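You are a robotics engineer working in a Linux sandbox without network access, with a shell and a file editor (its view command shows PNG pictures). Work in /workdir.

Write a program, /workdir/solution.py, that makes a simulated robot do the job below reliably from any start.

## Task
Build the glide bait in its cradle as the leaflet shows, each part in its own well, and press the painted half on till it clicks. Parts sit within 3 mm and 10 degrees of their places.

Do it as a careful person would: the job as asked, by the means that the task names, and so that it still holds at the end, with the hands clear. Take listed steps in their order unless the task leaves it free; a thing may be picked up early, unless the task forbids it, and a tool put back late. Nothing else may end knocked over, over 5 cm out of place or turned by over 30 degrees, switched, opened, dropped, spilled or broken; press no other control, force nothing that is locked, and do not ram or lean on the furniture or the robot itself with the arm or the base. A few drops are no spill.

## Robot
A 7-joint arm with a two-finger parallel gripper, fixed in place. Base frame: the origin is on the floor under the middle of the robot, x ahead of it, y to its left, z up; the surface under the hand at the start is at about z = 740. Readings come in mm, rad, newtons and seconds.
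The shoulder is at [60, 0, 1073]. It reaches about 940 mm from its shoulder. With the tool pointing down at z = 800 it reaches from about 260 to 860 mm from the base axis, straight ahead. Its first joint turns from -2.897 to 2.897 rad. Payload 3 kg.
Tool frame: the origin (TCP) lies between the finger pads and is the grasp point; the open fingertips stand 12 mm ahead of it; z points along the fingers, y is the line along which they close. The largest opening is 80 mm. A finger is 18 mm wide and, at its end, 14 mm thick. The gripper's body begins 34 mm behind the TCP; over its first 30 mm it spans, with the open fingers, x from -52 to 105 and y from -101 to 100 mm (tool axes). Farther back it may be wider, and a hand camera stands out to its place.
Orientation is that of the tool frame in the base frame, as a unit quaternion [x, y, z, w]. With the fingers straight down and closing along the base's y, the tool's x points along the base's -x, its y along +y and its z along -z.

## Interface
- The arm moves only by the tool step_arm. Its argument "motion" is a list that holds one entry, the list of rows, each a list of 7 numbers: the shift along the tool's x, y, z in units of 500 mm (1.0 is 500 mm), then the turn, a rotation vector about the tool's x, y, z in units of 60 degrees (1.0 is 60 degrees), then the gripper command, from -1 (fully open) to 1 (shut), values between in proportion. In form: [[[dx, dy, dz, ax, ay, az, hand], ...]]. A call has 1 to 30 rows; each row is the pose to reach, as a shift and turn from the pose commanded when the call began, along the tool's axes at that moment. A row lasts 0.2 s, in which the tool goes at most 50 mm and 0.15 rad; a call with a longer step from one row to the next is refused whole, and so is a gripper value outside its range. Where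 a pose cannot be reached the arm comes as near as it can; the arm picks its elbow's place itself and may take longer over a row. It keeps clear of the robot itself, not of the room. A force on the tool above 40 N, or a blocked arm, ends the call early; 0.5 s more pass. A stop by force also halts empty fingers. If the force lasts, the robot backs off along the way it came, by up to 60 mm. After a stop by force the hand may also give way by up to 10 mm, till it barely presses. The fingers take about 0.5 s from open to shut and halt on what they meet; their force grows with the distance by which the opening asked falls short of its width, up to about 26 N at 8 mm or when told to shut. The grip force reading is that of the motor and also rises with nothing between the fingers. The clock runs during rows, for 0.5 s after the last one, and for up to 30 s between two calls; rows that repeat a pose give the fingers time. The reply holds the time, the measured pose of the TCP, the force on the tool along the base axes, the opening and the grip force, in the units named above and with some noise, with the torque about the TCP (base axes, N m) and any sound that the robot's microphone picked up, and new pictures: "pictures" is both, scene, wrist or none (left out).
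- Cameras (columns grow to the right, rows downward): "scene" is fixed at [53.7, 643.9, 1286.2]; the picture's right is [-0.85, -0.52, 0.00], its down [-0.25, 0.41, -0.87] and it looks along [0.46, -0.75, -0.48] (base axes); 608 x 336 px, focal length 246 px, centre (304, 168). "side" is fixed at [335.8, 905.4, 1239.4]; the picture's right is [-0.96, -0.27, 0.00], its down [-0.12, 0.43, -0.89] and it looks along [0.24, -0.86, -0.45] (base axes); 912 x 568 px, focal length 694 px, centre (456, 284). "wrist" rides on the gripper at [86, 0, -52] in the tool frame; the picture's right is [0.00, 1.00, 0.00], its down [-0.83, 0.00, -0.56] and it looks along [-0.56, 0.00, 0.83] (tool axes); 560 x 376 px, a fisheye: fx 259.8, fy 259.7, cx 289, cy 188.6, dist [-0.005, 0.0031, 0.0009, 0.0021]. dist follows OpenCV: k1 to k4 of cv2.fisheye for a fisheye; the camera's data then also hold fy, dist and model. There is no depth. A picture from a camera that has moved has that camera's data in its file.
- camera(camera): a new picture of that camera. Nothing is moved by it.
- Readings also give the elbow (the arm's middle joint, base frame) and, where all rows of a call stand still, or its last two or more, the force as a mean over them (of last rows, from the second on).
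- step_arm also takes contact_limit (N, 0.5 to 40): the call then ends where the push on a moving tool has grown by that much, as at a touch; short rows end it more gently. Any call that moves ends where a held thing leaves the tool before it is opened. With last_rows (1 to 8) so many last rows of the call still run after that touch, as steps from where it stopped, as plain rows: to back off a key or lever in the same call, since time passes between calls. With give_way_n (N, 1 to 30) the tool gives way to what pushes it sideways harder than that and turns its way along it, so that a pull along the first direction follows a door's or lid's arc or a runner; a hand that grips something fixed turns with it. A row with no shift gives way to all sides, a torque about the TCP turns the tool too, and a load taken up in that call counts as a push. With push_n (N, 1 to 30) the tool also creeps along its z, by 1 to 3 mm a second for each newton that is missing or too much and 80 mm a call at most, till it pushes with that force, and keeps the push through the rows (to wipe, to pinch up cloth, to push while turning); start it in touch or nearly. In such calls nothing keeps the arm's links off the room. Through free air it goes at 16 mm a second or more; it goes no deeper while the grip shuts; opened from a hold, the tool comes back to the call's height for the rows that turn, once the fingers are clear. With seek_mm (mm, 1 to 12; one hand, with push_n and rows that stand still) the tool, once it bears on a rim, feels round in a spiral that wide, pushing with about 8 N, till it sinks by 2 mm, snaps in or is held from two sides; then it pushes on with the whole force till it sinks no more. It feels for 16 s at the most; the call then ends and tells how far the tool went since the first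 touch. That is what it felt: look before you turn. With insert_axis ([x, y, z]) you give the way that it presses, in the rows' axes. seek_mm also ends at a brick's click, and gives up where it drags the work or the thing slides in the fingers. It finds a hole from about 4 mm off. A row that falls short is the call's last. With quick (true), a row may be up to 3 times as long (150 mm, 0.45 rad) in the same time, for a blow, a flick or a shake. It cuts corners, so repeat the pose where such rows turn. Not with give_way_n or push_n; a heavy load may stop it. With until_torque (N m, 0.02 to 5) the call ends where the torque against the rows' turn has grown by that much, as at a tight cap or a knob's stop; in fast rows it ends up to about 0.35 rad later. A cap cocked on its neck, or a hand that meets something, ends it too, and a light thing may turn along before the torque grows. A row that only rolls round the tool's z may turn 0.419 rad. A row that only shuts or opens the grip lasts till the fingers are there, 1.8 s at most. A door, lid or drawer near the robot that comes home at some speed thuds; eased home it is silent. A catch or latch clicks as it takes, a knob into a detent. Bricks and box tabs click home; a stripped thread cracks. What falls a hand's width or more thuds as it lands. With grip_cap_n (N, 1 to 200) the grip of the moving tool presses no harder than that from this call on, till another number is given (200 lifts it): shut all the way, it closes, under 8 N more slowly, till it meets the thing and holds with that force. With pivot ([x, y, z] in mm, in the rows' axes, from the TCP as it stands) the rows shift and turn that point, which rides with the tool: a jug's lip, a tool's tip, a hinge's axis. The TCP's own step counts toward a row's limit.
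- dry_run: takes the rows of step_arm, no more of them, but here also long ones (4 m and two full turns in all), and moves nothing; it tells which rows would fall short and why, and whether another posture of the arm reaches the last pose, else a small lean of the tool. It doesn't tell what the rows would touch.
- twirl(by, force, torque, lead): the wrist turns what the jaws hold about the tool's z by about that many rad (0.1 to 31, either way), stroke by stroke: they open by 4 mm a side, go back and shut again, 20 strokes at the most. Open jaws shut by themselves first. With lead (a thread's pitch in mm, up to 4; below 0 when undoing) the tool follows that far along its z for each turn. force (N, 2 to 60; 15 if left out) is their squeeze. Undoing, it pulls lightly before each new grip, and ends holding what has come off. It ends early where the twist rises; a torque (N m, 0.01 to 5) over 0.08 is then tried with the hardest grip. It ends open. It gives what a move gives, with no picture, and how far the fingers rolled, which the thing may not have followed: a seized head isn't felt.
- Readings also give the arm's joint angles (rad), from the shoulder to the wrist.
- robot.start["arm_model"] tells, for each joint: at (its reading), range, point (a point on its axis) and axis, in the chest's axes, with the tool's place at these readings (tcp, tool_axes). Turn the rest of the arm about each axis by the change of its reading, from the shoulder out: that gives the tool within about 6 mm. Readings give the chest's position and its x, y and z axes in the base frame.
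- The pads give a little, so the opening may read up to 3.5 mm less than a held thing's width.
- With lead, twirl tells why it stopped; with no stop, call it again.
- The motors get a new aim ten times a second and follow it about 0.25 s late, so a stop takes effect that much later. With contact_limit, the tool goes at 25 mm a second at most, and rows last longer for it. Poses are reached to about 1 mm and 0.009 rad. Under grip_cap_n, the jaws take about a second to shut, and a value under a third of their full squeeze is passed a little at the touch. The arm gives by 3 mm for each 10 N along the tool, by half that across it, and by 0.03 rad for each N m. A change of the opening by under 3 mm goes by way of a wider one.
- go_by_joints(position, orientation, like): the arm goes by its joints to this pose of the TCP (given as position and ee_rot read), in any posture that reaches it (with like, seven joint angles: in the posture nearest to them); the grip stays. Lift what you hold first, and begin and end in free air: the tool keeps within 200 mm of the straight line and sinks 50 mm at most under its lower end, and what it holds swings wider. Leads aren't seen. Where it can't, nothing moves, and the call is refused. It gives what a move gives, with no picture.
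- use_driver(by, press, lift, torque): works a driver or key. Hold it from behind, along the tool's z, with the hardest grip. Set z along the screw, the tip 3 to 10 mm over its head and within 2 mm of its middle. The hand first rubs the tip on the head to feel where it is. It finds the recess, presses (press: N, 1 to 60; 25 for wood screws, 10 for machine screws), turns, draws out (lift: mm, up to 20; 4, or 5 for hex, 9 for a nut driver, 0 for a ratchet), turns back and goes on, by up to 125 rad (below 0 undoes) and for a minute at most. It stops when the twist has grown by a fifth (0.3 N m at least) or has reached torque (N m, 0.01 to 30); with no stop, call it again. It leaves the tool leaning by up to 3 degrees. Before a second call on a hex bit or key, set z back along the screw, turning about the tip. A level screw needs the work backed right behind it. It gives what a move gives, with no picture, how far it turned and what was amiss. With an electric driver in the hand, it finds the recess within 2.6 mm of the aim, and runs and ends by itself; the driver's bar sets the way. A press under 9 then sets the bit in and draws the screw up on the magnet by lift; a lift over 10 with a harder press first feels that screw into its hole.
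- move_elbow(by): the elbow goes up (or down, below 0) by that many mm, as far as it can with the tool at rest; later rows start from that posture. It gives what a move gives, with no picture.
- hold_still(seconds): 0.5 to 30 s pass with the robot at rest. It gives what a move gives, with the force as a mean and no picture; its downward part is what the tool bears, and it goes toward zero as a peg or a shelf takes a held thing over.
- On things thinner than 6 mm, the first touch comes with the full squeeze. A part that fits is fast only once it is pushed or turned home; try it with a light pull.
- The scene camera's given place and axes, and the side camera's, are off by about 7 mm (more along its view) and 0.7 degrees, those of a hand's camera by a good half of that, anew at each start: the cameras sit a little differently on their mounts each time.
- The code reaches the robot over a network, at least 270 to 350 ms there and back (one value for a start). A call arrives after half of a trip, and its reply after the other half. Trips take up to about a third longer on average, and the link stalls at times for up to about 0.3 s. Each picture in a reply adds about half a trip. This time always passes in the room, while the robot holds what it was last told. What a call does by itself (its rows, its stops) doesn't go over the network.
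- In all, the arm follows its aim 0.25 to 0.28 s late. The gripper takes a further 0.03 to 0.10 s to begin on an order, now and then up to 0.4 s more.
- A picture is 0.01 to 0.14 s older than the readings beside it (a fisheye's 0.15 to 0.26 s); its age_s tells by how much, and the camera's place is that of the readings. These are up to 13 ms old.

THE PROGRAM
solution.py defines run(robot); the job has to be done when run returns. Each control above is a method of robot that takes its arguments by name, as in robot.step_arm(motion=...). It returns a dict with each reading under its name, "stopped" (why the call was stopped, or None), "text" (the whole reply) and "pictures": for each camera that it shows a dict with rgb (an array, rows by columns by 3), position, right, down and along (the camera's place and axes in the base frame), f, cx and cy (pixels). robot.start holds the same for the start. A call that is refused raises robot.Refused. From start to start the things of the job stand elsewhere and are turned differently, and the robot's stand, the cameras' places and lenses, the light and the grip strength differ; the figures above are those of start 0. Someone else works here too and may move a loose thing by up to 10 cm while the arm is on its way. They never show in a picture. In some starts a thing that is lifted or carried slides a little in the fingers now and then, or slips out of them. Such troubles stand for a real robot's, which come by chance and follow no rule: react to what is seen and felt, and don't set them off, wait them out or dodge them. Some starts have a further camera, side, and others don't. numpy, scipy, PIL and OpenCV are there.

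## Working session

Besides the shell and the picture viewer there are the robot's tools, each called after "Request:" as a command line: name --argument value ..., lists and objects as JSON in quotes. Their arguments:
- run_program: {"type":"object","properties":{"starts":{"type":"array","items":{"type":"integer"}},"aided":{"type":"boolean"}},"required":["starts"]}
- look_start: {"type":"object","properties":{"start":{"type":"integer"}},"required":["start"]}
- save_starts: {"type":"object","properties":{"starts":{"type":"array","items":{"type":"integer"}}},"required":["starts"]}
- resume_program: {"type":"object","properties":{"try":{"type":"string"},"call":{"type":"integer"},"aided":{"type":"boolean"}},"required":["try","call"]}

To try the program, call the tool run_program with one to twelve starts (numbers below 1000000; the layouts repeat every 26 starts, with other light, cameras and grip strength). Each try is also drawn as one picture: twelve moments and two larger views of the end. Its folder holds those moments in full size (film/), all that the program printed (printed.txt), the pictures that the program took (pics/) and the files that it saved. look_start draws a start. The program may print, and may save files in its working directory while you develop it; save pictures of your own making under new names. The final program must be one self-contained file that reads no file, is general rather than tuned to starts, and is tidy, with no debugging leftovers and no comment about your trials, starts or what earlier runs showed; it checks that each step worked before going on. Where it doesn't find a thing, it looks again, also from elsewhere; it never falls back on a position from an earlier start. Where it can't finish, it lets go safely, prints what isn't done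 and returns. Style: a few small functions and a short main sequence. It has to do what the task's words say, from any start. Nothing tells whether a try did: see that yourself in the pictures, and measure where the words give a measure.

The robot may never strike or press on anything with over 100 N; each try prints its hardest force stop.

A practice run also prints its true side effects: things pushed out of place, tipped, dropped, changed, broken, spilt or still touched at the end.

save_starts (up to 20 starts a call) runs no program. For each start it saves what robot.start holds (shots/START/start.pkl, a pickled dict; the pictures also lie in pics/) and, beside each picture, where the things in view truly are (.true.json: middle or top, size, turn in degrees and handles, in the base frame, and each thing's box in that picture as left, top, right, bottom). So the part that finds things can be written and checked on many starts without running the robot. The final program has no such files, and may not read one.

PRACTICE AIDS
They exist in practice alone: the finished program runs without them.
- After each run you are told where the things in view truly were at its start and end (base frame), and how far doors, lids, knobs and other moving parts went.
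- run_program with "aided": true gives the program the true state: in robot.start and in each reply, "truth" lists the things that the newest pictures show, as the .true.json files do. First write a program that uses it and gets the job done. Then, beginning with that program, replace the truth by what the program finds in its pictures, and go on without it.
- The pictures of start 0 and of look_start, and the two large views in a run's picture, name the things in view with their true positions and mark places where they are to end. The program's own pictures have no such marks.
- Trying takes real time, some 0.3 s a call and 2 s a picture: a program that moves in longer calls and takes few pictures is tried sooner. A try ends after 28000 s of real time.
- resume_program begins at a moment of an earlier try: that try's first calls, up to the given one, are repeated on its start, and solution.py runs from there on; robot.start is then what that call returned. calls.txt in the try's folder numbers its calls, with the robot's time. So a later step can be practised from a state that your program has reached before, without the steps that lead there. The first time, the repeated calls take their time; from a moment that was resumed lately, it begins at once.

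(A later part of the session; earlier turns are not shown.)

View /tmp/end038.png

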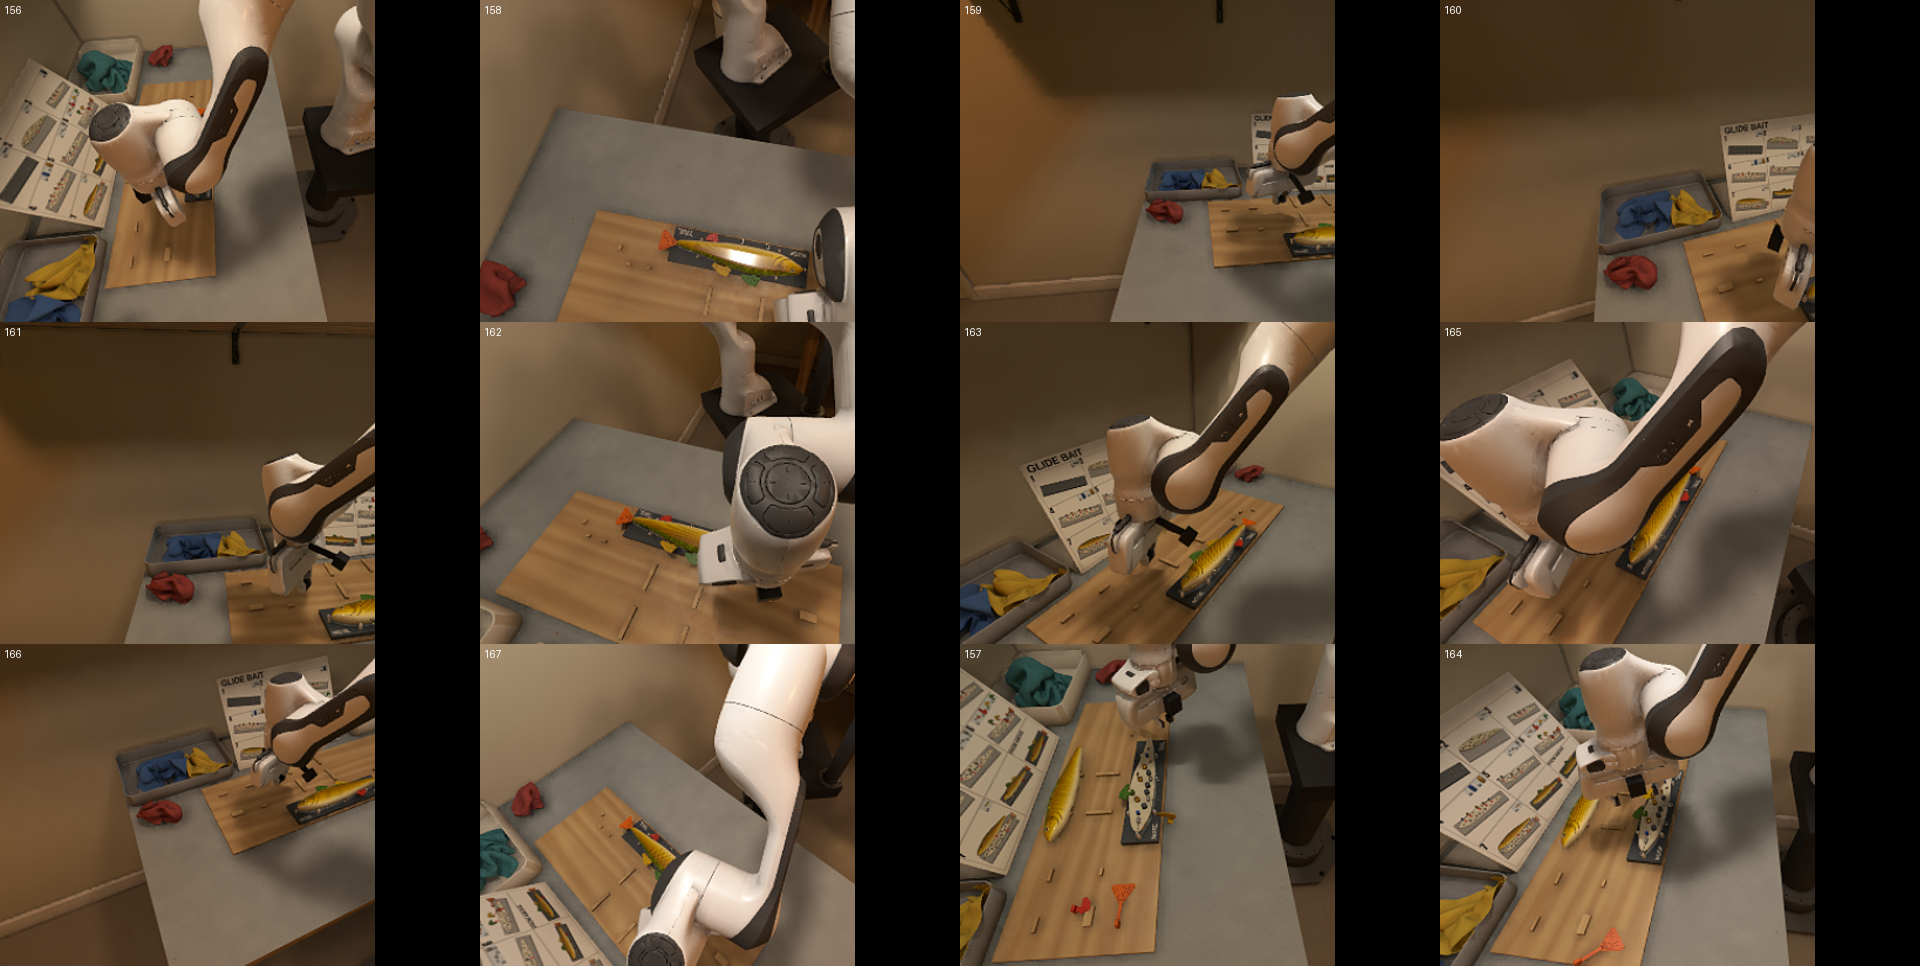

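```bash
cd /workdir; cat src/32_find.py src/60_plan.py
```

```text
# ------------------------------------------------------------------------------------------------- finding things
def plane_points(frame, xs, ys, z):
    """A map of points on a level plane: rows go with y, columns with x."""
    return apply(frame, at_height(np.stack(np.meshgrid(xs, ys), -1), z))


def likeness(name, scale):
    """A rough top view of one of the three large things on the wooden board."""
    xs, ys = np.arange(-168, 168.), np.arange(-48, 48.) if name == "cradle" else np.arange(-40, 40.)
    xy = grid(ys, xs)[:, ::-1]
    image = np.tile(np.float32((150, 105, 60)), (len(xy), 1))
    if name == "cradle":
        image[inside(rectangle(*CRADLE[:4]), xy)] = (55, 55, 55)
    image[inside(OUTLINE, xy)] = COLOURS[name]
    if name == "lower half":
        image[(norm(xy[:, None] - [well[1:] for well in LEAFLET], axis=2) < 6).any(1)] = (70, 60, 45)
    image = cv2.GaussianBlur(image.reshape(len(ys), len(xs), 3), (0, 0), 2)
    return np.log(cv2.resize(image, None, fx=1 / scale, fy=1 / scale, interpolation=cv2.INTER_AREA) + 10)


def spot(name, view, scale=4):
    """The pose in which the large thing looks most like the picture, and how like it is (1 at best)."""
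    span, image, best = np.arange(-900, 901, scale), likeness(name, scale), (-1, None)
    z, frame = TABLE_TOP + (33 if name == "lower half" else 23), pose((400, 0, 0))
    points = plane_points(frame, span, span, z)
    top = np.log(view.sample(cv2.GaussianBlur(view.rgb, (0, 0), 0.7), points).astype(np.float32) + 10)
    unseen = ~view.sees(points) | (norm(points - SHOULDER, axis=2) > 1100)
    top[unseen] = top[~unseen].mean(0) + np.random.default_rng(0).normal(0, 0.3, (unseen.sum(), 3))
    for yaw in range(0, 180, 3):
        turned = cv2.warpAffine(top, cv2.getRotationMatrix2D((len(span) // 2,) * 2, yaw, 1), top.shape[:2],
                                borderMode=cv2.BORDER_REFLECT)
        for flip in (0, 1):
            scores = cv2.matchTemplate(turned, np.rot90(image, 2 * flip).copy(), cv2.TM_CCOEFF_NORMED)
            _, score, _, corner = cv2.minMaxLoc(scores)
            if score > best[0]:
                xy = span[0] + scale * (corner + (np.array(image.shape[1::-1]) - 1) / 2)
                best = score, frame @ pose(R=rot(z=yaw)) @ pose((*xy, z), rot(z=180 * flip))
    return best[::-1]


def oddness(top):
    """How much each point of a top view stands out from the straight bands that run through it."""
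    odd = []
    for axis in (0, 1):
        coarse = cv2.resize(top, None, fx=1 / (1 + 3 * axis), fy=1 / (4 - 3 * axis), interpolation=cv2.INTER_AREA)
        band = median_filter(coarse, size=(1, 23, 1) if axis else (23, 1, 1))
        difference = top - cv2.resize(band, top.shape[1::-1])
        grey = difference.mean(2, keepdims=True)
        odd.append(np.sqrt(grey[..., 0] ** 2 + 4 * np.square(difference - grey).sum(2)))
    return np.minimum(np.minimum(*odd), 0.8)


def mosaic(views, frame):
    """The bench from above: its oddness, its logarithmic colour less the table's, where it was seen, and the
    table's colour."""
    points = plane_points(frame, MAP_X, MAP_Y, BOARD_Z)
    total = np.zeros(points.shape[:2] + (5,), np.float32)
    for view in views:
        rays = view.eye - points
        weight = np.clip((unit(rays)[..., 2] - 0.55) / 0.3, 0, 1) * (200 / norm(rays, axis=2)) ** 2
        x, y, w, h = cv2.boundingRect((weight > 0).astype(np.uint8))
        box = np.s_[y:y + h, x:x + w]
        top = np.log(view.sample(cv2.GaussianBlur(view.rgb, (0, 0), 0.6), points[box]).astype(np.float32) + 8)
        share = weight[box] * view.sees(points[box])
        total[box] += np.dstack([oddness(top), top, np.ones((h, w))]) * share[..., None]
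    seen, mean = total[..., 4] > 0.1, total / (total[..., 4:] + 1e-6)
    table = np.median(mean[seen & (MAP_Y < BOARD[2] - 10)[:, None]], 0)
    return mean[..., 0] * seen, mean[..., 1:4] - table[1:4], seen, table[1:4]


def edge_maps(view, middle, half=170):
    """Blurred maps of the edges round a point, one below the other for eight directions, and their corner."""
    corner = np.round(view.project(middle)) - half
    uv = np.stack(np.meshgrid(np.arange(2 * half), np.arange(2 * half)), -1) + corner
    maps = [edginess(view.edge_strength(uv, np.array([np.cos(a), np.sin(a)]))) for a in np.arange(8) * np.pi / 8]
    return np.vstack([cv2.GaussianBlur(m.astype(np.float32), (0, 0), 1.5) for m in maps]), corner


def rough_poses(kind, views, middle, doubt, grounds, ups):
    """Poses of a part within `doubt` of a point, for each way that it may lie, with the best-fitting ones first."""
    shape, found, thin = SHAPES[kind], [], 1 + (kind in PLATES) + (doubt > 6)
    maps = [edge_maps(view, middle) for view in views]
    centre = (shape.points.max(0) + shape.points.min(0)) / 2
    size = norm(shape.points - centre, axis=1).max()
    centre /= 2 if kind in WIRES else 1      # a thin wire hardly shows in a survey
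    shifts = at_height(grid(*[np.linspace(-1, 1, 2 * doubt + 5) * (doubt + size / 2.5)] * 2), 0)
    for up in ups:
        turns = [0] if kind in RADII and up[2] > 0.99 else np.linspace(0, 360, int(12 + 1.8 * size), endpoint=False)
        for R, ground in ((rot(z=turn) @ swing(up, UP), ground) for turn in turns for ground in grounds):
            T = pose(at_height(middle[:2] - (R @ centre)[:2], ground - (shape.points @ R[2]).min()), R)
            scores = np.zeros(len(shifts))
            for view, (image, corner) in zip(views, maps):
                P, uv, normals, _, length = (a[::thin] for a in seen_edges(shape, T, view))
                if len(P):
                    sheet = np.round(np.arctan2(normals[:, 1], normals[:, 0]) * 8 / np.pi) % 8 * image.shape[1]
                    moved = view.project(P.mean(0) + shifts) - view.project(P.mean(0))
                    spots = np.clip((uv - corner)[:, None] + moved, 0, image.shape[1] - 1)
                    scores += length @ (lookup(image, spots + sheet[:, None, None] * (0, 1)) - 0.25)
            found.append((scores.max(), pose(shifts[scores.argmax()]) @ T))
    return [T for _, T in sorted(found, key=lambda item: -item[0])]


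def merit(kind, T, views, between=False):
    share, length = match(SHAPES[kind], T, views, between)
    return (share - 0.4) * np.sqrt(length)


def tint_at(point, views, grey):
    spots = point + grid(*[[-1.5, 0, 1.5]] * 3)[None]
    colour = np.median(np.log(np.vstack([view.sample(view.rgb, spots)[0] for view in views]) + 8.), 0) - grey
    return colour[::2] - colour[1]


def tinted_like(kind, tint):
    if kind in HUES:
        return HUES[kind][0] - 8 < np.degrees(np.arctan2(tint[1], tint[0])) < HUES[kind][1] + 8
    return norm(tint - TINTS[kind]) < 0.65


def rest_ups(kind):
    """The directions in a part that may point up when it rests on level ground."""
    return np.array([UP, *unit(np.array(RESTS[kind], float))])


def rested(kind, T):
    """The pose T, turned into the nearest way of resting if it differs from that by no more than a fit may."""
    ups = rest_ups(kind)
    if kind in RADII:
        ups = np.array([UP, -UP, unit(T[2, :3] * (1, 1, 0))])
    elif kind in WIRES:
        ups = np.vstack([ups, ups @ equals(kind)[1, :3, :3]])
    up = ups[angle(ups, T[2, :3]).argmin()]
    near = angle(up, T[2, :3]) < (3 if kind in PLATES else 7)
    return pose(T[:3, 3], swing(T[:3, :3] @ up, UP) @ T[:3, :3]) if near else T


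def identify(bench, thing, views, leaning):
    """Which of its kinds the thing is and how it lies.  With `leaning` it need not rest on level ground."""
    found, grounds = [], bench.grounds(thing)
    for kind in thing.kinds:
        rough = rough_poses(kind, views, thing.middle, thing.doubt, grounds, rest_ups(kind))[:10]
        if leaning:
            middle = thing.middle if thing.doubt <= 6 else Thing([], None).put(kind, rough[0]).middle
            ups = SPHERE[(SPHERE @ rest_ups(kind).T).max(1) > (-0.25 if kind in PLATES else 0.6)]
            rough += rough_poses(kind, views, middle, 6, grounds, ups)[:10]
        found += [(kind, fit(SHAPES[kind], T, views, NEAR, (10, 10, 10, 20, 20, 20))) for T in rough]
    return max(found, key=lambda item: (bench.possible(thing, *item), merit(*item, views)))
# ------------------------------------------------------------------------------------------------- planning
def route(bench, start, end, opening, via=(), **carried):
    """The lowest clear way between two tool poses, over the given points, as the poses to go through."""
    first, last = to_turns(np.array([start, end]))
    corners = first + np.minimum(np.linspace(0, 1 + len(via) / 4, len(via) + 2), 1)[:, None] * (last - first)
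    corners[1:-1, :2] = np.reshape(via, (-1, 3))[:, :2]
    corners, ways = from_turns(corners), [[end]] * (not len(via))
    for lift, back in grid([0, 15, 35, 70, 120, 180], [0, 50, 120]):
        top = max(start[2, 3], end[2, 3]) + lift
        ways.append([pose(at_height(T[:2, 3] - back * unit(T[:2, 3] - SHOULDER[:2]), top), T[:3, :3])
                     for T in corners] + [end])
    steps = [path([start, *way], 9, 5) for way in ways]
    gaps = np.split(bench.room(np.concatenate([[start, end], *steps]), opening, **carried),
                    np.cumsum([2] + [len(s) for s in steps[:-1]]))
    enough = min(gaps[0].min() - 0.5, 8)
    faults = [max(enough - gap.min(), 0) + 0.5 * (~in_reach(s, -4)).sum() for gap, s in zip(gaps[1:], steps)]
    return ways[np.argmin(faults)]


def detour(bench, start, end):
    """The points by which a part comes to its well from the side, so as not to pass over the seated ones."""
    (x0, y0, _), (x1, _, _) = bench.local(start[:3, 3]), bench.local(end[:3, 3])
    return apply(bench.frame, [(x, 72 * np.sign(y0), 0) for x in (np.clip(x0, -190, 190), x1)])


def awkwardness(tools):
    """A cost for tool poses that lean, twist the wrist or lie at the edge of the arm's reach."""
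    q = to_turns(tools)
    roll = q[:, 5] - azimuth(q[:, :3]) - WRIST_MIDDLE
    return np.square(norm(q[:, 3:5], axis=1) / 30) + np.square(roll / 150) ** 2 + 0.7 * ~in_reach(tools, 14)


def next_look(bench, thing, earlier, tool, opening):
    """A tool pose for a close, open view of the thing from another side than in the earlier ones, or None."""
    size = norm(thing.outline[:, :2] - thing.middle[:2], axis=1).max()
    yaw, pitch, farther, right, up = grid(np.arange(0, 360, 15), [-20, 0, 15], [0, 25, 60, 110], [-28, 0, 28],
                                          [-5, 19]).T
    yaw = yaw + to_turns(tool)[5]
    tools = aimed(thing.middle, rot(z=yaw) @ rot(y=pitch) @ DOWN, 90 + 0.8 * size + farther, right, up)
    rays = apply(tools, [CAMERA_AT])[:, 0] - thing.middle
    cost = farther / 25 + awkwardness(tools) + np.maximum(angle(rays, UP) - 30, 0) / 8 + 0.5 * (right == 0)
    cost += abs(to_turns(tools)[:, 5] - to_turns(tool)[5]) / 70
    if earlier:
        cost += np.maximum(50 - np.min([angle(rays, view.eye - thing.middle) for view in earlier], 0), 0) / 6
    sights = bench.local(thing.middle + unit(rays)[:, None] * np.arange(18, 110, 4)[:, None])
    cost += 6 * (sights[..., 2] < grown(bench.ground, 9)[cells(sights)]).any(1)
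    cost += 12 * (sights[..., 2] < bench.ground[cells(sights)]).any(1)
    cost[~in_reach(tools, 6) | (bench.room(tools, opening) < 8)] = np.inf
    return tools[cost.argmin()] if np.isfinite(cost.min()) else None


def grips_on(kind, side, width, face, pitches):
    """The grips on two faces of a peg, whose half sizes are given; `side` turns y across them."""
    pitch, deep, aside = grid(pitches, np.arange(-5, 8), np.arange(-10, 11, 2)).T
    tools = pose(R=side @ rot(y=pitch) @ DOWN) @ pose(np.c_[aside, 0 * deep, deep - TIP])
    touching = grid(np.linspace(-face[0], face[0], 6), [0], np.linspace(-face[1], face[1], 16)) @ side.T
    x, _, z = np.moveaxis(apply(inv(tools), touching), -1, 0)
    cover = np.clip(np.minimum(FINGER_HALF - abs(x), TIP - z) / 2 + 0.5, 0, 1).mean(1) * face[1] / 7.5
    on_edge = abs(x).min(1) > FINGER_HALF - 2.5
    x, y, z = np.moveaxis(apply(inv(tools), SHAPES[kind].points), -1, 0)
    in_the_way = (abs(y) > width / 2 + 0.3) & (abs(x) < FINGER_HALF + 1.1) & (z < TIP + 1.1) | (z < -28)
    ok = (cover > 0.12) & ~in_the_way.any(1)
    cost = 14 * np.maximum(0.38 - cover, 0) + np.square(aside / 7) + np.maximum(deep - 3, 0) / 10 + 3 * on_edge
    return tools[ok], np.full(ok.sum(), width), cost[ok]


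@cache
def grips(kind):
    """The ways to hold a part: tool poses in its frame, the widths between the fingers, and costs."""
    if kind in RADII:
        r = RADII[kind]
        sets = [(rot(), 2 * r, (1, 7.5), np.arange(-90, 90, 5)), (rot(x=90), 18, (0.7 * r, 0.7 * r), [0])]
    else:
        sets = [(rot(z=turn), *((12, (2.5, 7.5)) if turn % 180 else (6, (5, 7.5))), np.arange(-180, 180, 6))
                for turn in (0, 90, 180, 270)]
        sets += [(rot(x=turn) @ rot(y=90), 18, (2, 5), np.arange(0, 360, 15)) for turn in (-90, 90)]
    return [np.concatenate(column) for column in zip(*[grips_on(kind, *one) for one in sets])]


def righted(kind, T):
    """The part's pose and those into which the closing fingers would tip a leaning peg, each with the angle and
    with the width that the fingers have to close on for it."""
    up, found = T[2, :3], [(T, 0, 0)]
    for k, width, axis in ((0, 12, (0, 1, 0)), (1, 6, (-1, 0, 0))) if kind not in RADII else ():
        lean = np.degrees(np.arctan(up[k] / (up[2] + 1e-9)))
        if 6 < abs(lean) < 52 and abs(up[1 - k]) < 0.6:
            foot = pose(np.eye(3)[k] * (1 - width / 2) * np.sign(up[k]) - 9 * UP * np.sign(up[2]))
            found += [(T @ foot @ pose(R=rot(*np.multiply(axis, share * lean))) @ inv(foot), abs(share * lean), width)
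                      for share in (0.35, 0.7, 1)]
    return found


class Plan(NamedTuple):
    """How to take a part: the tool's pose for it, the grip in the part's frame, and where the part is to go."""
    pick: np.ndarray
    grip: np.ndarray
    width: float
    opening: float
    place: np.ndarray
    into_well: bool
    cost: float
    nudges: bool = False


def cheapest(bench, tools, costs, opening, without):
    """For each grip (a column of tool poses), the best of those that are in reach and clear: its row and cost."""
    costs = np.where(-tools[..., 2, 2] > 0.55, costs, np.inf)
    open_ = np.isfinite(costs)
    costs[open_] += np.where(in_reach(tools[open_]), awkwardness(tools[open_]), np.inf)
    for failed in bench.failed:
        off = inv(failed) @ tools
        costs += 3 * ((norm(off[..., :3, 3], axis=-1) < 14) & (abs(off[..., 1, 1]) > 0.9) & (off[..., 2, 2] > 0.96))
    openings = np.broadcast_to(opening, costs.shape)
    for width in np.unique(openings):
        chosen = np.isfinite(costs) & (openings == width)
        if chosen.any():
            fingers, hand = bench.gaps(tools[chosen], width, without)
            tight = next(bench.gaps(tools[chosen], width, without, margin=4)) < 0
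            costs[chosen] += np.where(np.minimum(fingers, hand) > 0.6, 0.5 / np.maximum(fingers, 0.6) + 1.5 * tight
                                      + 2 / (np.maximum(hand, 0) + 1), np.inf)
    return costs.argmin(0), costs.min(0)


def plan_move(bench, thing, places, place_costs, into_well):
    """The best way to take the thing to one of the places (poses of the part), or None."""
    kind = thing.kinds[0]
    holds, widths, costs = grips(kind)
    short = np.maximum(1 - apply(holds, [(-FINGER_HALF, 0, TIP), (FINGER_HALF, 0, TIP)])[..., 2].min(1), 0)
    if into_well:
        over_plate = (widths == 12) | (kind != "tail fin")
        costs = np.where((short < 4) & (holds[:, 2, 2] < -0.8) & over_plate, costs + short / 2.5, np.inf)
    usable = np.flatnonzero(np.isfinite(costs))
    variants = [(T @ S, *rest) for T, *rest in righted(kind, thing.T) for S in equals(kind)]
    starts, tips, needed = map(np.array, zip(*variants))
    tipping = np.where((needed[:, None] == widths[usable]) | (tips[:, None] == 0), tips[:, None] / 14, np.inf)
    gaps = 8 + 2 * np.round(tips / 5)[:, None]
    picks = starts[:, None] @ holds[usable]
    rows, pick_costs = cheapest(bench, picks, tipping + costs[usable], widths[usable] + gaps, thing)
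    order = np.argsort(pick_costs)[:np.isfinite(pick_costs).sum()]
    turns = np.unique(np.round(holds[usable[order], :3, :3], 3) + 0, axis=0, return_inverse=True)[1]
    best = [k for turn in np.unique(turns) for k in order[turns == turn][:40 if into_well else 12]]
    if not best:
        return None
    chosen = usable[best]
    ends = places[:, None] @ pose(short[chosen, None] * UP * into_well)
    spots, total = cheapest(bench, ends @ holds[chosen], place_costs[:, None] + pick_costs[best], widths[chosen], thing)
    k = total.argmin()
    if np.isinf(total[k]):
        return None
    row, grip, width = rows[best[k]], holds[chosen[k]], widths[chosen[k]]
    return Plan(picks[row, best[k]], grip, width, width + gaps[row, 0], ends[spots[k], k], into_well, total[k])


def plan_insertion(bench, thing, well):
    places = bench.well(well) @ np.array([S for S in equals(well[0]) if S[2, 2] > 0])
    return plan_move(bench, thing, places, np.zeros(len(places)), True)


def free_spot(bench, thing):
    """A point of the table in front of the cradle with nothing near it."""
    heights = bench.heights(thing)
    spots = [xy for xy in grid([0, 90, -90, 180, -180, 270, -270], [-160, -210])
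             if heights[cells(xy + grid(*[np.arange(-80, 81, 2)] * 2))].max() < BOARD_Z - 1]
    if not spots:
        raise Trouble("there is no room on the table")
    spot = min(spots, key=lambda xy: norm(xy - bench.local(thing.middle)[:2] / 3))
    return apply(bench.frame, at_height(spot, TABLE_Z))


def standing(kind, R, spot):
    """The poses of a part, turned by R, that just touches the table at the spot."""
    return pose(spot - (R[..., 2, :] @ SHAPES[kind].points.T).min(-1)[..., None] * UP, R)


def plan_parking(bench, thing):
    """A way to stand the thing up on a free spot of the table; or to set a fin on its plate's edge, from which it
    falls upright; or else to lay the thing there as it is."""
    kind, spot = thing.kinds[0], free_spot(bench, thing)
    tilts = np.array([(0, 0), (6, 0), (-6, 0), (0, 6), (0, -6), (0, 12), (0, -12)])
    choices = [(rot(*tilts.T), np.square(norm(tilts, axis=1) / 6))]
    if kind in PLATES and thing.T[2, 2] < 0:
        choices += [(rot(x=np.array([45, 60, 75]) * np.sign(RESTS[kind][0][1])), np.arange(3.))]
    choices += [((thing.T @ equals(kind))[:, :3, :3], np.zeros(len(equals(kind))))]
    for stances, costs in choices:
        yaw, k = grid(np.arange(0, 360, 30), np.arange(len(costs))).T
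        R = rot(z=yaw) @ stances[k]
        astray = angle(R[:, :, 0], bench.face[:3, 0]) / 90 * (kind not in RADII)
        if kind in PLATES and stances[0, 2, 2] < 0:      # it is turned over best with its plate toward the robot
            astray = angle(R @ SHAPES[kind].points.mean(0), -bench.face[:3, 1]) / 30
        plan = plan_move(bench, thing, standing(kind, R, spot), costs[k] + astray, False)
        if plan:
            return plan


def plan_tipping(bench, thing):
    """For a fin that stands on its edge, the tool's poses before and after a push that tips it upright, or None."""
    if thing.kinds[0] not in PLATES or abs(thing.T[2, 2]) > 0.4:
        return None
    ahead, level = -unit(thing.T[:3, 2] * (1, 1, 0)), thing.outline[:, 2].max() - 8
    point = at_height(thing.outline[thing.outline[:, 2] > level, :2].mean(0), level + TIP)
    turns = rot(z=np.degrees(np.arctan2(ahead[1], ahead[0])) + np.arange(0, 360, 90)) @ DOWN
    starts, ends = pose(point - 22 * ahead, turns), pose(point + 15 * ahead, turns)
    clear = in_reach(starts) & in_reach(ends) & (bench.room(starts, 0) > 1) & (bench.room(ends, 0, thing) > 1)
    k = (awkwardness(starts) + np.array([0, 1, 0, 1]) + 100 * ~clear).argmin()
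    return (starts[k], ends[k]) if clear[k] else None


def easy_place(bench, thing, grip):
    """The thing's pose on a free spot, lying as it does but turned so that the arm can set it down with that grip."""
    spot, turns = free_spot(bench, thing), np.arange(-150, 151, 10)
    places = standing(thing.kinds[0], rot(z=azimuth(spot) - azimuth(thing.middle) + turns) @ thing.T[:3, :3], spot)
    faults = 10 * ~in_reach(places @ grip, 8) + 10 * (bench.room(raised(places @ grip, 5), 40, thing) < 0)
    return places[(awkwardness(places @ grip) + abs(turns) / 60 + faults).argmin()]


def plan_fetching(bench, thing):
    """A way to bring a part out of a far or tight place, holding it by whatever comes between the fingers."""
    plans = []
    yaw, pitch, roll, aside, high = grid(np.arange(0, 360, 10), [-32, -20, 0, 20, 32, 42, 50], [-12, 0, 12],
                                         [-14, -8, -4, 0, 4, 8, 14], [1.5, 5, 10]).T
    R = rot(z=yaw) @ rot(y=pitch) @ rot(x=roll) @ DOWN
    tools = pose(thing.T[:3, 3], R) @ pose(np.c_[aside, 0 * aside, 0 * aside - TIP])
    lowest = apply(tools, finger_points(24))[..., 2].min(1)
    tools = tools @ pose(((thing.outline[:, 2].min() + high - lowest) / R[:, 2, 2])[:, None] * UP)
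    for tool in tools[in_reach(tools)]:
        x, y, z = apply(inv(tool), thing.outline).T
        between, firm = (abs(x) < FINGER_HALF + 1.5) & (z < TIP + 1.5), (abs(x) < FINGER_HALF - 1) & (z < TIP - 2)
        if firm.sum() > 10 and np.ptp(y[between]) < 50 and z.min() > -28:
            tool = tool @ pose((0, (y[between].min() + y[between].max()) / 2, 0))
            width, deep = np.ptp(y[between]), firm & (abs(x) < FINGER_HALF - 4)
            on_edge = not deep.any() or np.ptp(y[deep]) < width - 0.4
            plans.append((tool, 40 / firm.sum() + width / 10 + 5 * on_edge, 4 * np.ceil(width / 4) + 6))
    if plans:
        tools, costs, openings = map(np.array, zip(*plans))
        costs = cheapest(bench, tools[None], costs[None], openings[None], thing)[1]
        if np.isfinite(costs.min()):
            k = costs.argmin()
            grip = inv(thing.T) @ tools[k]
            return Plan(tools[k], grip, None, openings[k], easy_place(bench, thing, grip), False, costs[k])


def plan_step(bench, thing, well):
    """What to do with a part next: take it to its well, or first to the table where it can be held better."""
    plans = []
    for bench.give in (0, 8, 16, 24):
        plan = plan_insertion(bench, thing, well)
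        if not plan or plan.cost > 7 and thing.weight < 2:
            plan = plan_parking(bench, thing) or plan_fetching(bench, thing) or plan
        plans += [plan._replace(cost=plan.cost + bench.give / 4, nudges=bench.give > 0)] if plan else []
        note("give", bench.give, plan and plan.cost) if bench.give else 0  #dev
        if plan and (plan.width and not bench.give or plan.cost < 9):
            break
    bench.give = 0
    return min(plans, key=lambda plan: plan.cost, default=None)
```

View /tmp/end038w.png

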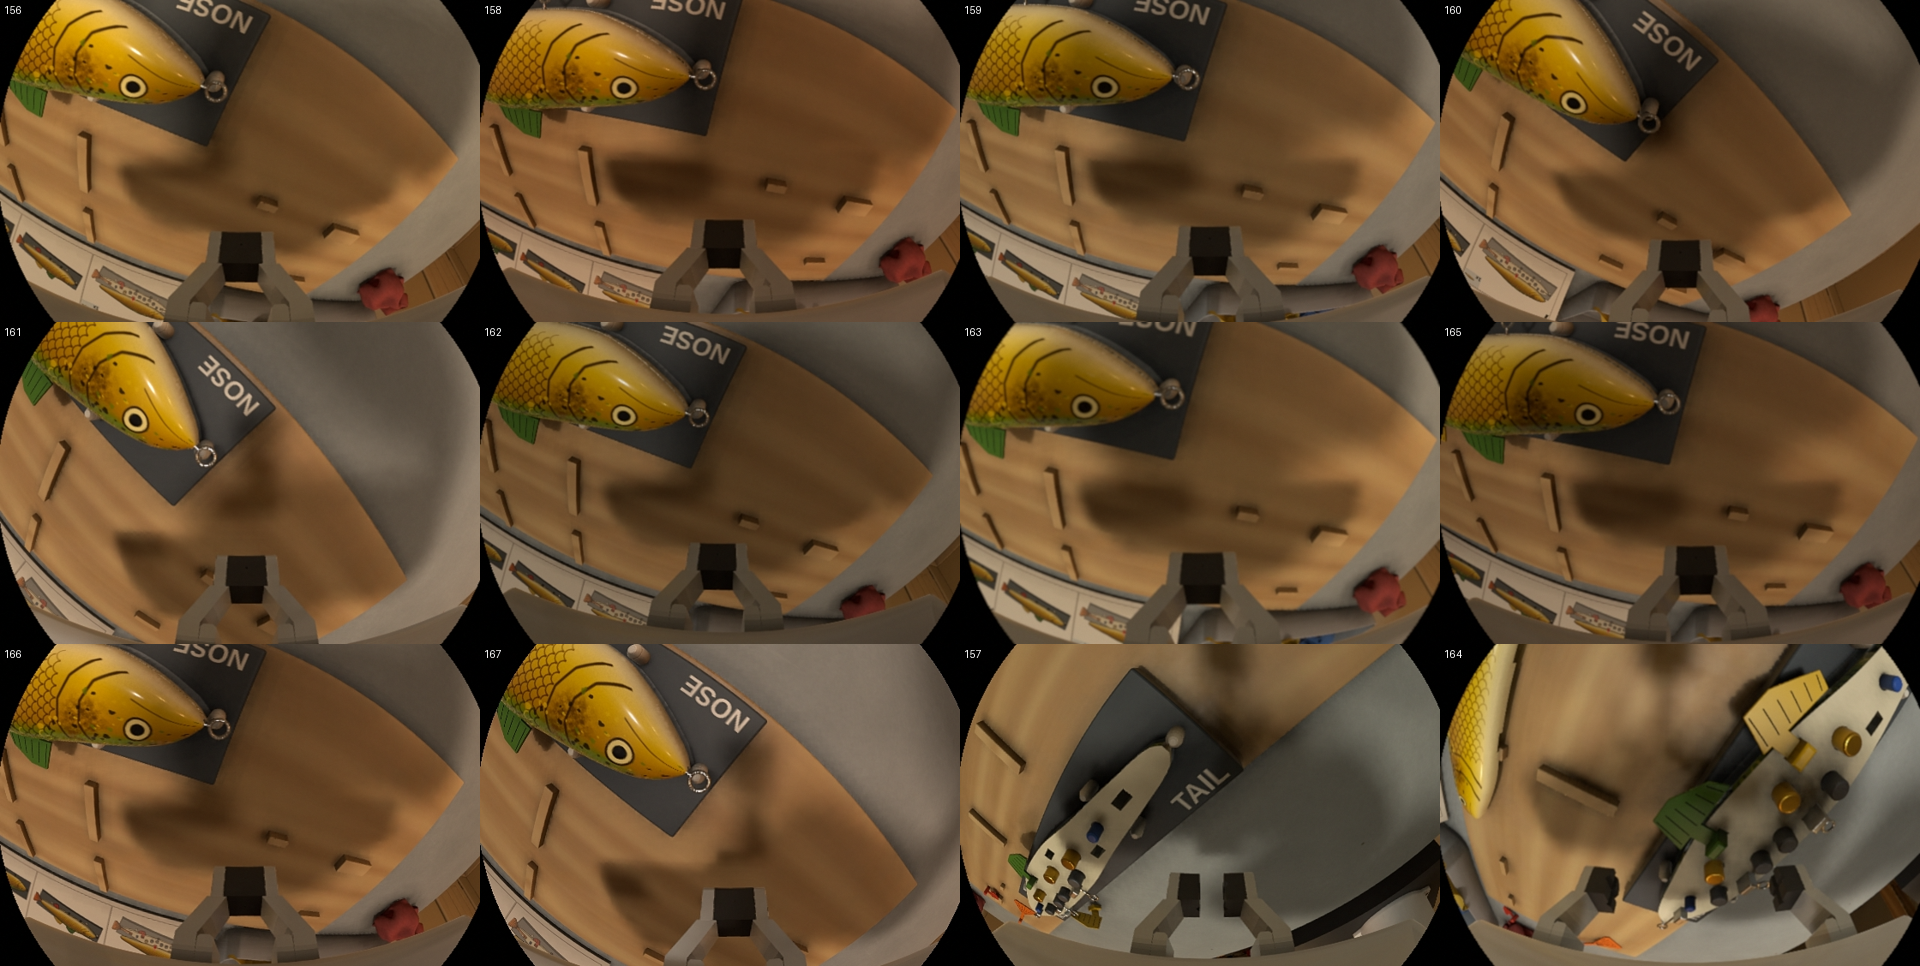

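```bash
cd /workdir; cat src/50_bench.py; sed -n 120,181p src/90_halves.py; grep -n -i "left the tool" runs/038_start157/calls.txt | cut -c1-200; sed -n 1,3p runs/038_start157/calls.txt | cut -c1-300
```

```text
# ------------------------------------------------------------------------------------------------- the bench
HAND = np.vstack([box_points(low, high, 14 if high[2] > -100 else 28) for low, high in HAND_BOXES])
HAND = HAND[(HAND[:, 2] > -62) | (abs(HAND[:, 0]) > 53) | (abs(HAND[:, 1]) > 54) | (abs(HAND[:, 0]) == 34)]
FINGER = np.vstack([box_points((-FINGER_HALF, 0, -4), (FINGER_HALF, FINGER_THICK, TIP), 6),
                    box_points((-FINGER_HALF, 2, -30), (FINGER_HALF, 24, -17), 9)])


def finger_points(opening):
    one = FINGER + (0, opening / 2, 0)
    return np.vstack([one, one * (1, -1, 1)])


def cells(points):
    """The rows and columns of bench points in the maps."""
    return tuple(np.clip(np.round(points[..., k] - axis[0]), 0, len(axis) - 1).astype(int)
                 for k, axis in ((1, MAP_Y), (0, MAP_X)))


def grown(image, by):
    return cv2.dilate(image.astype(np.uint8) if image.dtype == bool else image,
                      cv2.getStructuringElement(cv2.MORPH_ELLIPSE, (2 * by + 1,) * 2))


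def stamp(heights, points, top=None):
    """Raises a height map under the convex outline of the points."""
    hull = cv2.convexHull(np.int32(cells(points)[::-1]).T)
    x, y, w, h = cv2.boundingRect(hull)
    mask, box = cv2.fillConvexPoly(np.zeros((h, w), np.uint8), np.int32(hull - (x, y)), 1), heights[y:y + h, x:x + w]
    np.maximum(box, points[:, 2].max() if top is None else top, out=box, where=mask > 0)


def fixtures(sheet=pose((0, SHEET_FOOT, 0))):
    """The height map of what stands on the bench anyway, with the middle of the leaflet's foot at the given pose."""
    heights = np.full((len(MAP_Y), len(MAP_X)), TABLE_Z, np.float32)
    for box in [BOARD, CRADLE, WALL, *BLOCKS]:
        stamp(heights, rectangle(*box[:4]), box[4])
    for box in BINS:
        stamp(heights, rounded(*box[:4], 20), box[4])
    for post in POSTS:
        stamp(heights, circle(4, 8, post), 0)
    x, y, _ = np.moveaxis(plane_points(inv(sheet), MAP_X, MAP_Y, 0), -1, 0)
    return np.maximum(heights, TABLE_Z + y * SHEET_SLOPE * (abs(x) < SHEET_HALF + 1), dtype=np.float32)


def sheet_pose(brightness):
    """Where the leaflet's foot and its sides part the light paper from the dark table in a map."""
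    x, y, turn = grid(np.arange(-24, 25, 2), SHEET_FOOT + np.arange(-10, 24), np.arange(-5, 5.1, 0.5)).T
    poses, rise = pose(np.c_[x, y, 0 * x], rot(z=turn)), 0
    for inward, sign in ((2, 1), (-2, -1)):
        rim = np.vstack([grid(np.arange(-200, 201, 16), [inward]),
                         grid((SHEET_HALF - inward) * np.array([1, -1]), np.arange(3, 12))])
        rise += sign * brightness[cells(apply(poses, at_height(rim, 0)))].sum(1)
    return poses[rise.argmax()] @ pose((0, (BOARD_Z - TABLE_Z) / 2, 0))


class Thing:
    """Something loose.  Till it has been located, only the kinds it may be, its rough outline, how much it stands
    out (weight) and how far off it may lie (doubt) are known."""

    def __init__(self, kinds, outline, weight=1., doubt=6):
        self.kinds, self.outline, self.weight, self.doubt, self.T = kinds, outline, weight, doubt, None

    @property
    def middle(self):
        return (self.outline.min(0) + self.outline.max(0)) / 2

    def put(self, kind, T):
        self.kinds, self.T, self.outline, self.doubt = [kind], T, apply(T, SHAPES[kind].points), 6
        if kind == "painted half":
            self.outline = apply(T, at_height(OUTLINE, HALF_THICK))
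        return self

    def covers(self, point):
        return norm(self.outline[:, :2] - point[:2], axis=1).min() < 9

    def solids(self):
        """Convex pieces that cover it: a part's peg is taller than its wire or plate."""
        if self.T is None or self.kinds[0] in RADII or self.kinds[0] in COLOURS:
            return [self.outline]
        peg = (abs(SHAPES[self.kinds[0]].points[:, :2]) < (6.1, 3.1)).all(1)
        return [self.outline[peg], self.outline[~peg]]


class Bench:
    """What is known of the bench: its frame, the halves, the loose parts and the seated ones by their wells.
    `face` is the bait's frame, which has some play in the cradle; `give` is how far the hand may nudge the leaflet
    and the bins back; `failed` lists the tool poses at which a grip or a setting-in has not worked, and `unseen` the
    points at which a part did not show before its grip: if it is found there again, it was only hidden."""

    def __init__(self, frame):
        self.frame, self.face, self.ground, self.grey, self.give = frame, frame, fixtures(), None, 0
        self.halves, self.loose, self.seated, self.failed, self.unseen = {}, [], {}, [], []

    def local(self, points):
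        return apply(inv(self.frame), points)

    def well(self, well):
        return self.face @ pose((*well[1:], SEAT_Z))

    def put_half(self, name, T):
        self.halves[name] = Thing([], None).put(name, T)

    def follow(self, views, *held):
        """Follows the bait's play in the cradle.  Tells whether the pictures show it there."""
        shape = face_shape([well for well in LEAFLET if well not in self.seated])
        solids = [solid for thing in (*self.seated.values(), *held) for solid in thing.solids()]
        views = [view.past(solids) for view in views]
        for reaches, enough in ((NEAR, 0.8), ((5, *NEAR), 0.9)):
            T = fit(shape, self.face, views, reaches, (1, 1, 0.02, 0.005, 0.005, 0.4))
            share = match(shape, T, views)[0]
            note("face", (inv(self.frame) @ T)[:3, 3], heading(inv(self.frame) @ T), match(shape, T, views))  #dev
            if share > enough:
                self.face = T
                break
        self.put_half("lower half", self.face)
        for well, thing in self.seated.items():
            thing.put(well[0], self.well(well))
        return share > 0.45

    def possible(self, thing, kind, T):
        """Whether a part could lie at that pose: not inside the ground, the lower half or another part."""
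        points, peg = self.local(apply(T, SHAPES[kind].points)), apply(inv(self.face), T[:3, 3])
        sunk = (points[:, 2] < TABLE_Z - 3) | (peg[2] < -1.5) & inside(OUTLINE, peg[None])
        for *box, top in (BOARD, CRADLE):
            sunk |= (points[:, 2] < top - 3) & inside(rectangle(*np.add(box, (5, -5, 5, -5))), points)
        others = [other for other in (*self.loose, *self.seated.values()) if other.T is not None and other is not thing]
        return not sunk.any() and all(norm((T - other.T)[:2, 3]) > 6 for other in others)

    def heights(self, without=None):
        behind = (MAP_Y > BOARD[3] + 1)[:, None]
        heights = np.where(behind, np.minimum(self.ground, np.roll(self.ground, self.give, 0)), self.ground)
        for thing in [*self.halves.values(), *self.loose, *self.seated.values()]:
            if thing is not without and thing.weight > (0.29 if self.give else 0.2):
                for solid in thing.solids():
                    stamp(heights, self.local(solid))
        return heights

    def grounds(self, thing):
        """The heights of the level grounds near a thing, the wells' floors too, in the base frame."""
        around = at_height(grid(*[np.arange(-thing.doubt - 8, thing.doubt + 9)] * 2), 0)
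        near = self.heights(thing)[cells(self.local(thing.middle + around))]
        levels = [z for z in (TABLE_Z, BOARD_Z, CRADLE_Z, 0) if (abs(near - z) < 0.5).sum() > 40]
        return self.frame[2, 3] + np.array(levels + [SEAT_Z - 9] * (0 in levels) or [np.median(near)])

    def promise(self, thing):
        """How well worth a look a loose thing is: less so with each failure at its place."""
        return min(thing.weight, 1) * 0.6 ** sum(norm((T[:3, 3] - thing.middle)[:2]) < 25 for T in self.failed)

    def gaps(self, tools, opening, without=None, load=np.zeros((0, 3)), margin=1):
        """For each tool pose, the least height over what is under them: of the fingers with their load, and of
        the hand less a margin."""
        tools = (inv(self.frame) @ tools).astype(np.float32)
        for points, heights in ((np.vstack([finger_points(opening), load]), grown(self.heights(without), margin)),
                                (HAND, grown(self.heights(), 7) + 2)):
            moved = (apply(batch, points) for batch in np.array_split(tools, len(tools) // 500 + 1))
            yield np.concatenate([(P[..., 2] - heights[cells(P)]).min(1) for P in moved])

    def room(self, *pose_and_opening, **carried):
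        return np.minimum(*self.gaps(*pose_and_opening, **carried))

    def take_stock(self, views):
        """Lists the loose things in the pictures: fins by their colour, the others by standing out."""
        odd, colour, free, self.grey = mosaic(views, self.frame)
        tint = cv2.GaussianBlur(colour[..., ::2] - colour[..., 1:2], (0, 0), 1)
        hue = np.where(free & (norm(tint, axis=2) > 0.6), np.degrees(np.arctan2(tint[..., 1], tint[..., 0])), 180)
        self.ground, self.loose = fixtures(sheet_pose(colour.mean(2))), []
        for cloth in patches(abs(hue + 5) < 20, 2500):
            stamp(self.ground, cloth, CLOTH_TOP)
        taken = self.heights() > CRADLE_Z - 1
        free &= ~taken
        doubtful = (grown(taken & (MAP_Y < BOARD[3])[:, None], 14) | grown(self.ground > BOARD_Z + 1, 4)) > 0
        for kind, (low, high) in HUES.items():
            found = patches(free & (hue > low) & (hue < high), 200)
            sizes = [np.minimum(norm(tint[cells(p)], axis=1), 2) @ np.where(doubtful[cells(p)], 0.3, 1) for p in found]
            if found and all(well[0] != kind for well in self.seated):
                fin = Thing([kind], self.rough_outline(found[np.argmax(sizes)]))
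                self.loose.append(fin)
        free &= self.heights() == self.ground
        doubtful |= (grown(self.heights() > self.ground, 16) > 0) | (MAP_Y > SHEET_FOOT + 35)[:, None]
        odd, tint = cv2.GaussianBlur(odd * free, (0, 0), 4), cv2.GaussianBlur(tint, (0, 0), 1.7)
        for j, i in np.argwhere((odd == grown(odd, 10)) & (odd > 0.14) & free):
            off = {kind: norm(tint[j, i] - TINTS[kind]) for kind in TINTS}
            kinds = [kind for kind in TINTS if off[kind] < min(off.values()) + 0.25]
            outline = self.rough_outline(circle(10, 8, (MAP_X[i], MAP_Y[j])))
            self.loose.append(Thing(kinds, outline, odd[j, i] * (0.25 if doubtful[j, i] else 1)))

    def mislay(self, thing, point, weight=3):
        """Lists a part as lying loose somewhere round a point."""
        thing.outline = self.rough_outline(circle(20, 8, self.local(point)[:2]))
        thing.T, thing.weight, thing.doubt = None, weight, 24
        self.loose = [other for other in self.loose if other is not thing] + [thing]

    def rough_outline(self, xy):
        ground = min(np.median(self.ground[cells(xy)]), CRADLE_Z)
        return apply(self.frame, np.vstack([at_height(xy, ground), at_height(xy, ground + 19)]))


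def patches(mask, least):
    """The bench points of each patch of a map with so many cells at least, the largest first."""
    opened = cv2.morphologyEx(np.uint8(mask), cv2.MORPH_OPEN, np.ones((3, 3)))
    _, labels, stats, _ = cv2.connectedComponentsWithStats(opened)
    large = [k + 1 for k in np.argsort(-stats[1:, 4]) if stats[k + 1, 4] >= least]
    return [np.argwhere(labels == k)[:, ::-1] + (MAP_X[0], MAP_Y[0]) for k in large]


def press_home(arm, bench):
    """Presses the painted half down in the middle, then toward its ends, till it has clicked and stays down."""
    for (x, y), force in zip(PRESS_POINTS * 2, (18, 18, 18, 25, 25, 25)):
        if press(arm, bench, (x, y, HALF_THICK + LID_Z), force) < 2 and arm.latched:
            return True
        centre_tail(arm, bench)
    return False


def close_bait(arm, bench):
    """Sets the painted half on the pegs, presses it home and looks whether it lies there."""
    for _ in range(8):
        T = locate_painted(arm, bench)
        if arm.latched:
            if norm(apply(inv(bench.face), T[:3, 3])) > 4:
                break
            return
        try:
            if draw_forward(arm, bench):
                continue
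            if not (move_half(arm, bench, "painted half", 4.5) and tail_stays(arm, bench)):
                fill_all(arm, bench)
            elif not press_home(arm, bench):
                break
        except Trouble as trouble:
            print(f"painted half: {trouble}")
            note("TROUBLE", "painted half", trouble)  #dev
            back_off(arm)
    raise Trouble("the painted half has not clicked home")


def find_things(arm, bench):
    bench.put_half("painted half", locate_large(arm, bench, "painted half"))
    survey(arm, bench)


def twice(step, arm, *more):
    """Does a step of the job, and takes it up once more if it runs into trouble."""
    try:
        return step(arm, *more)
    except Trouble as trouble:
        print(f"{trouble}; trying once more")
        note("AGAIN", trouble)  #dev
        back_off(arm)
        return step(arm, *more)


def left_to_do(bench):
    missing = [well[0] for well in LEAFLET if bench is None or well not in bench.seated]
    return f"Parts not in their wells: {', '.join(missing) or 'none'}.  The painted half is not clicked on."


def run(robot):
    arm, bench = Arm(robot), None
    try:
        bench = twice(get_bearings, arm)
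        for step in (seat_lower_half, find_things, fill_all, close_bait):
            twice(step, arm, bench)
        print("Done: the glide bait is built and has clicked shut.")
    except (Trouble, robot.Refused) as trouble:
        print(f"Not done: {trouble}.  {left_to_do(bench)}")
    back_off(arm)
1 6.2 s step_arm
2 13.5 s step_arm
3 16.8 s step_arm
```

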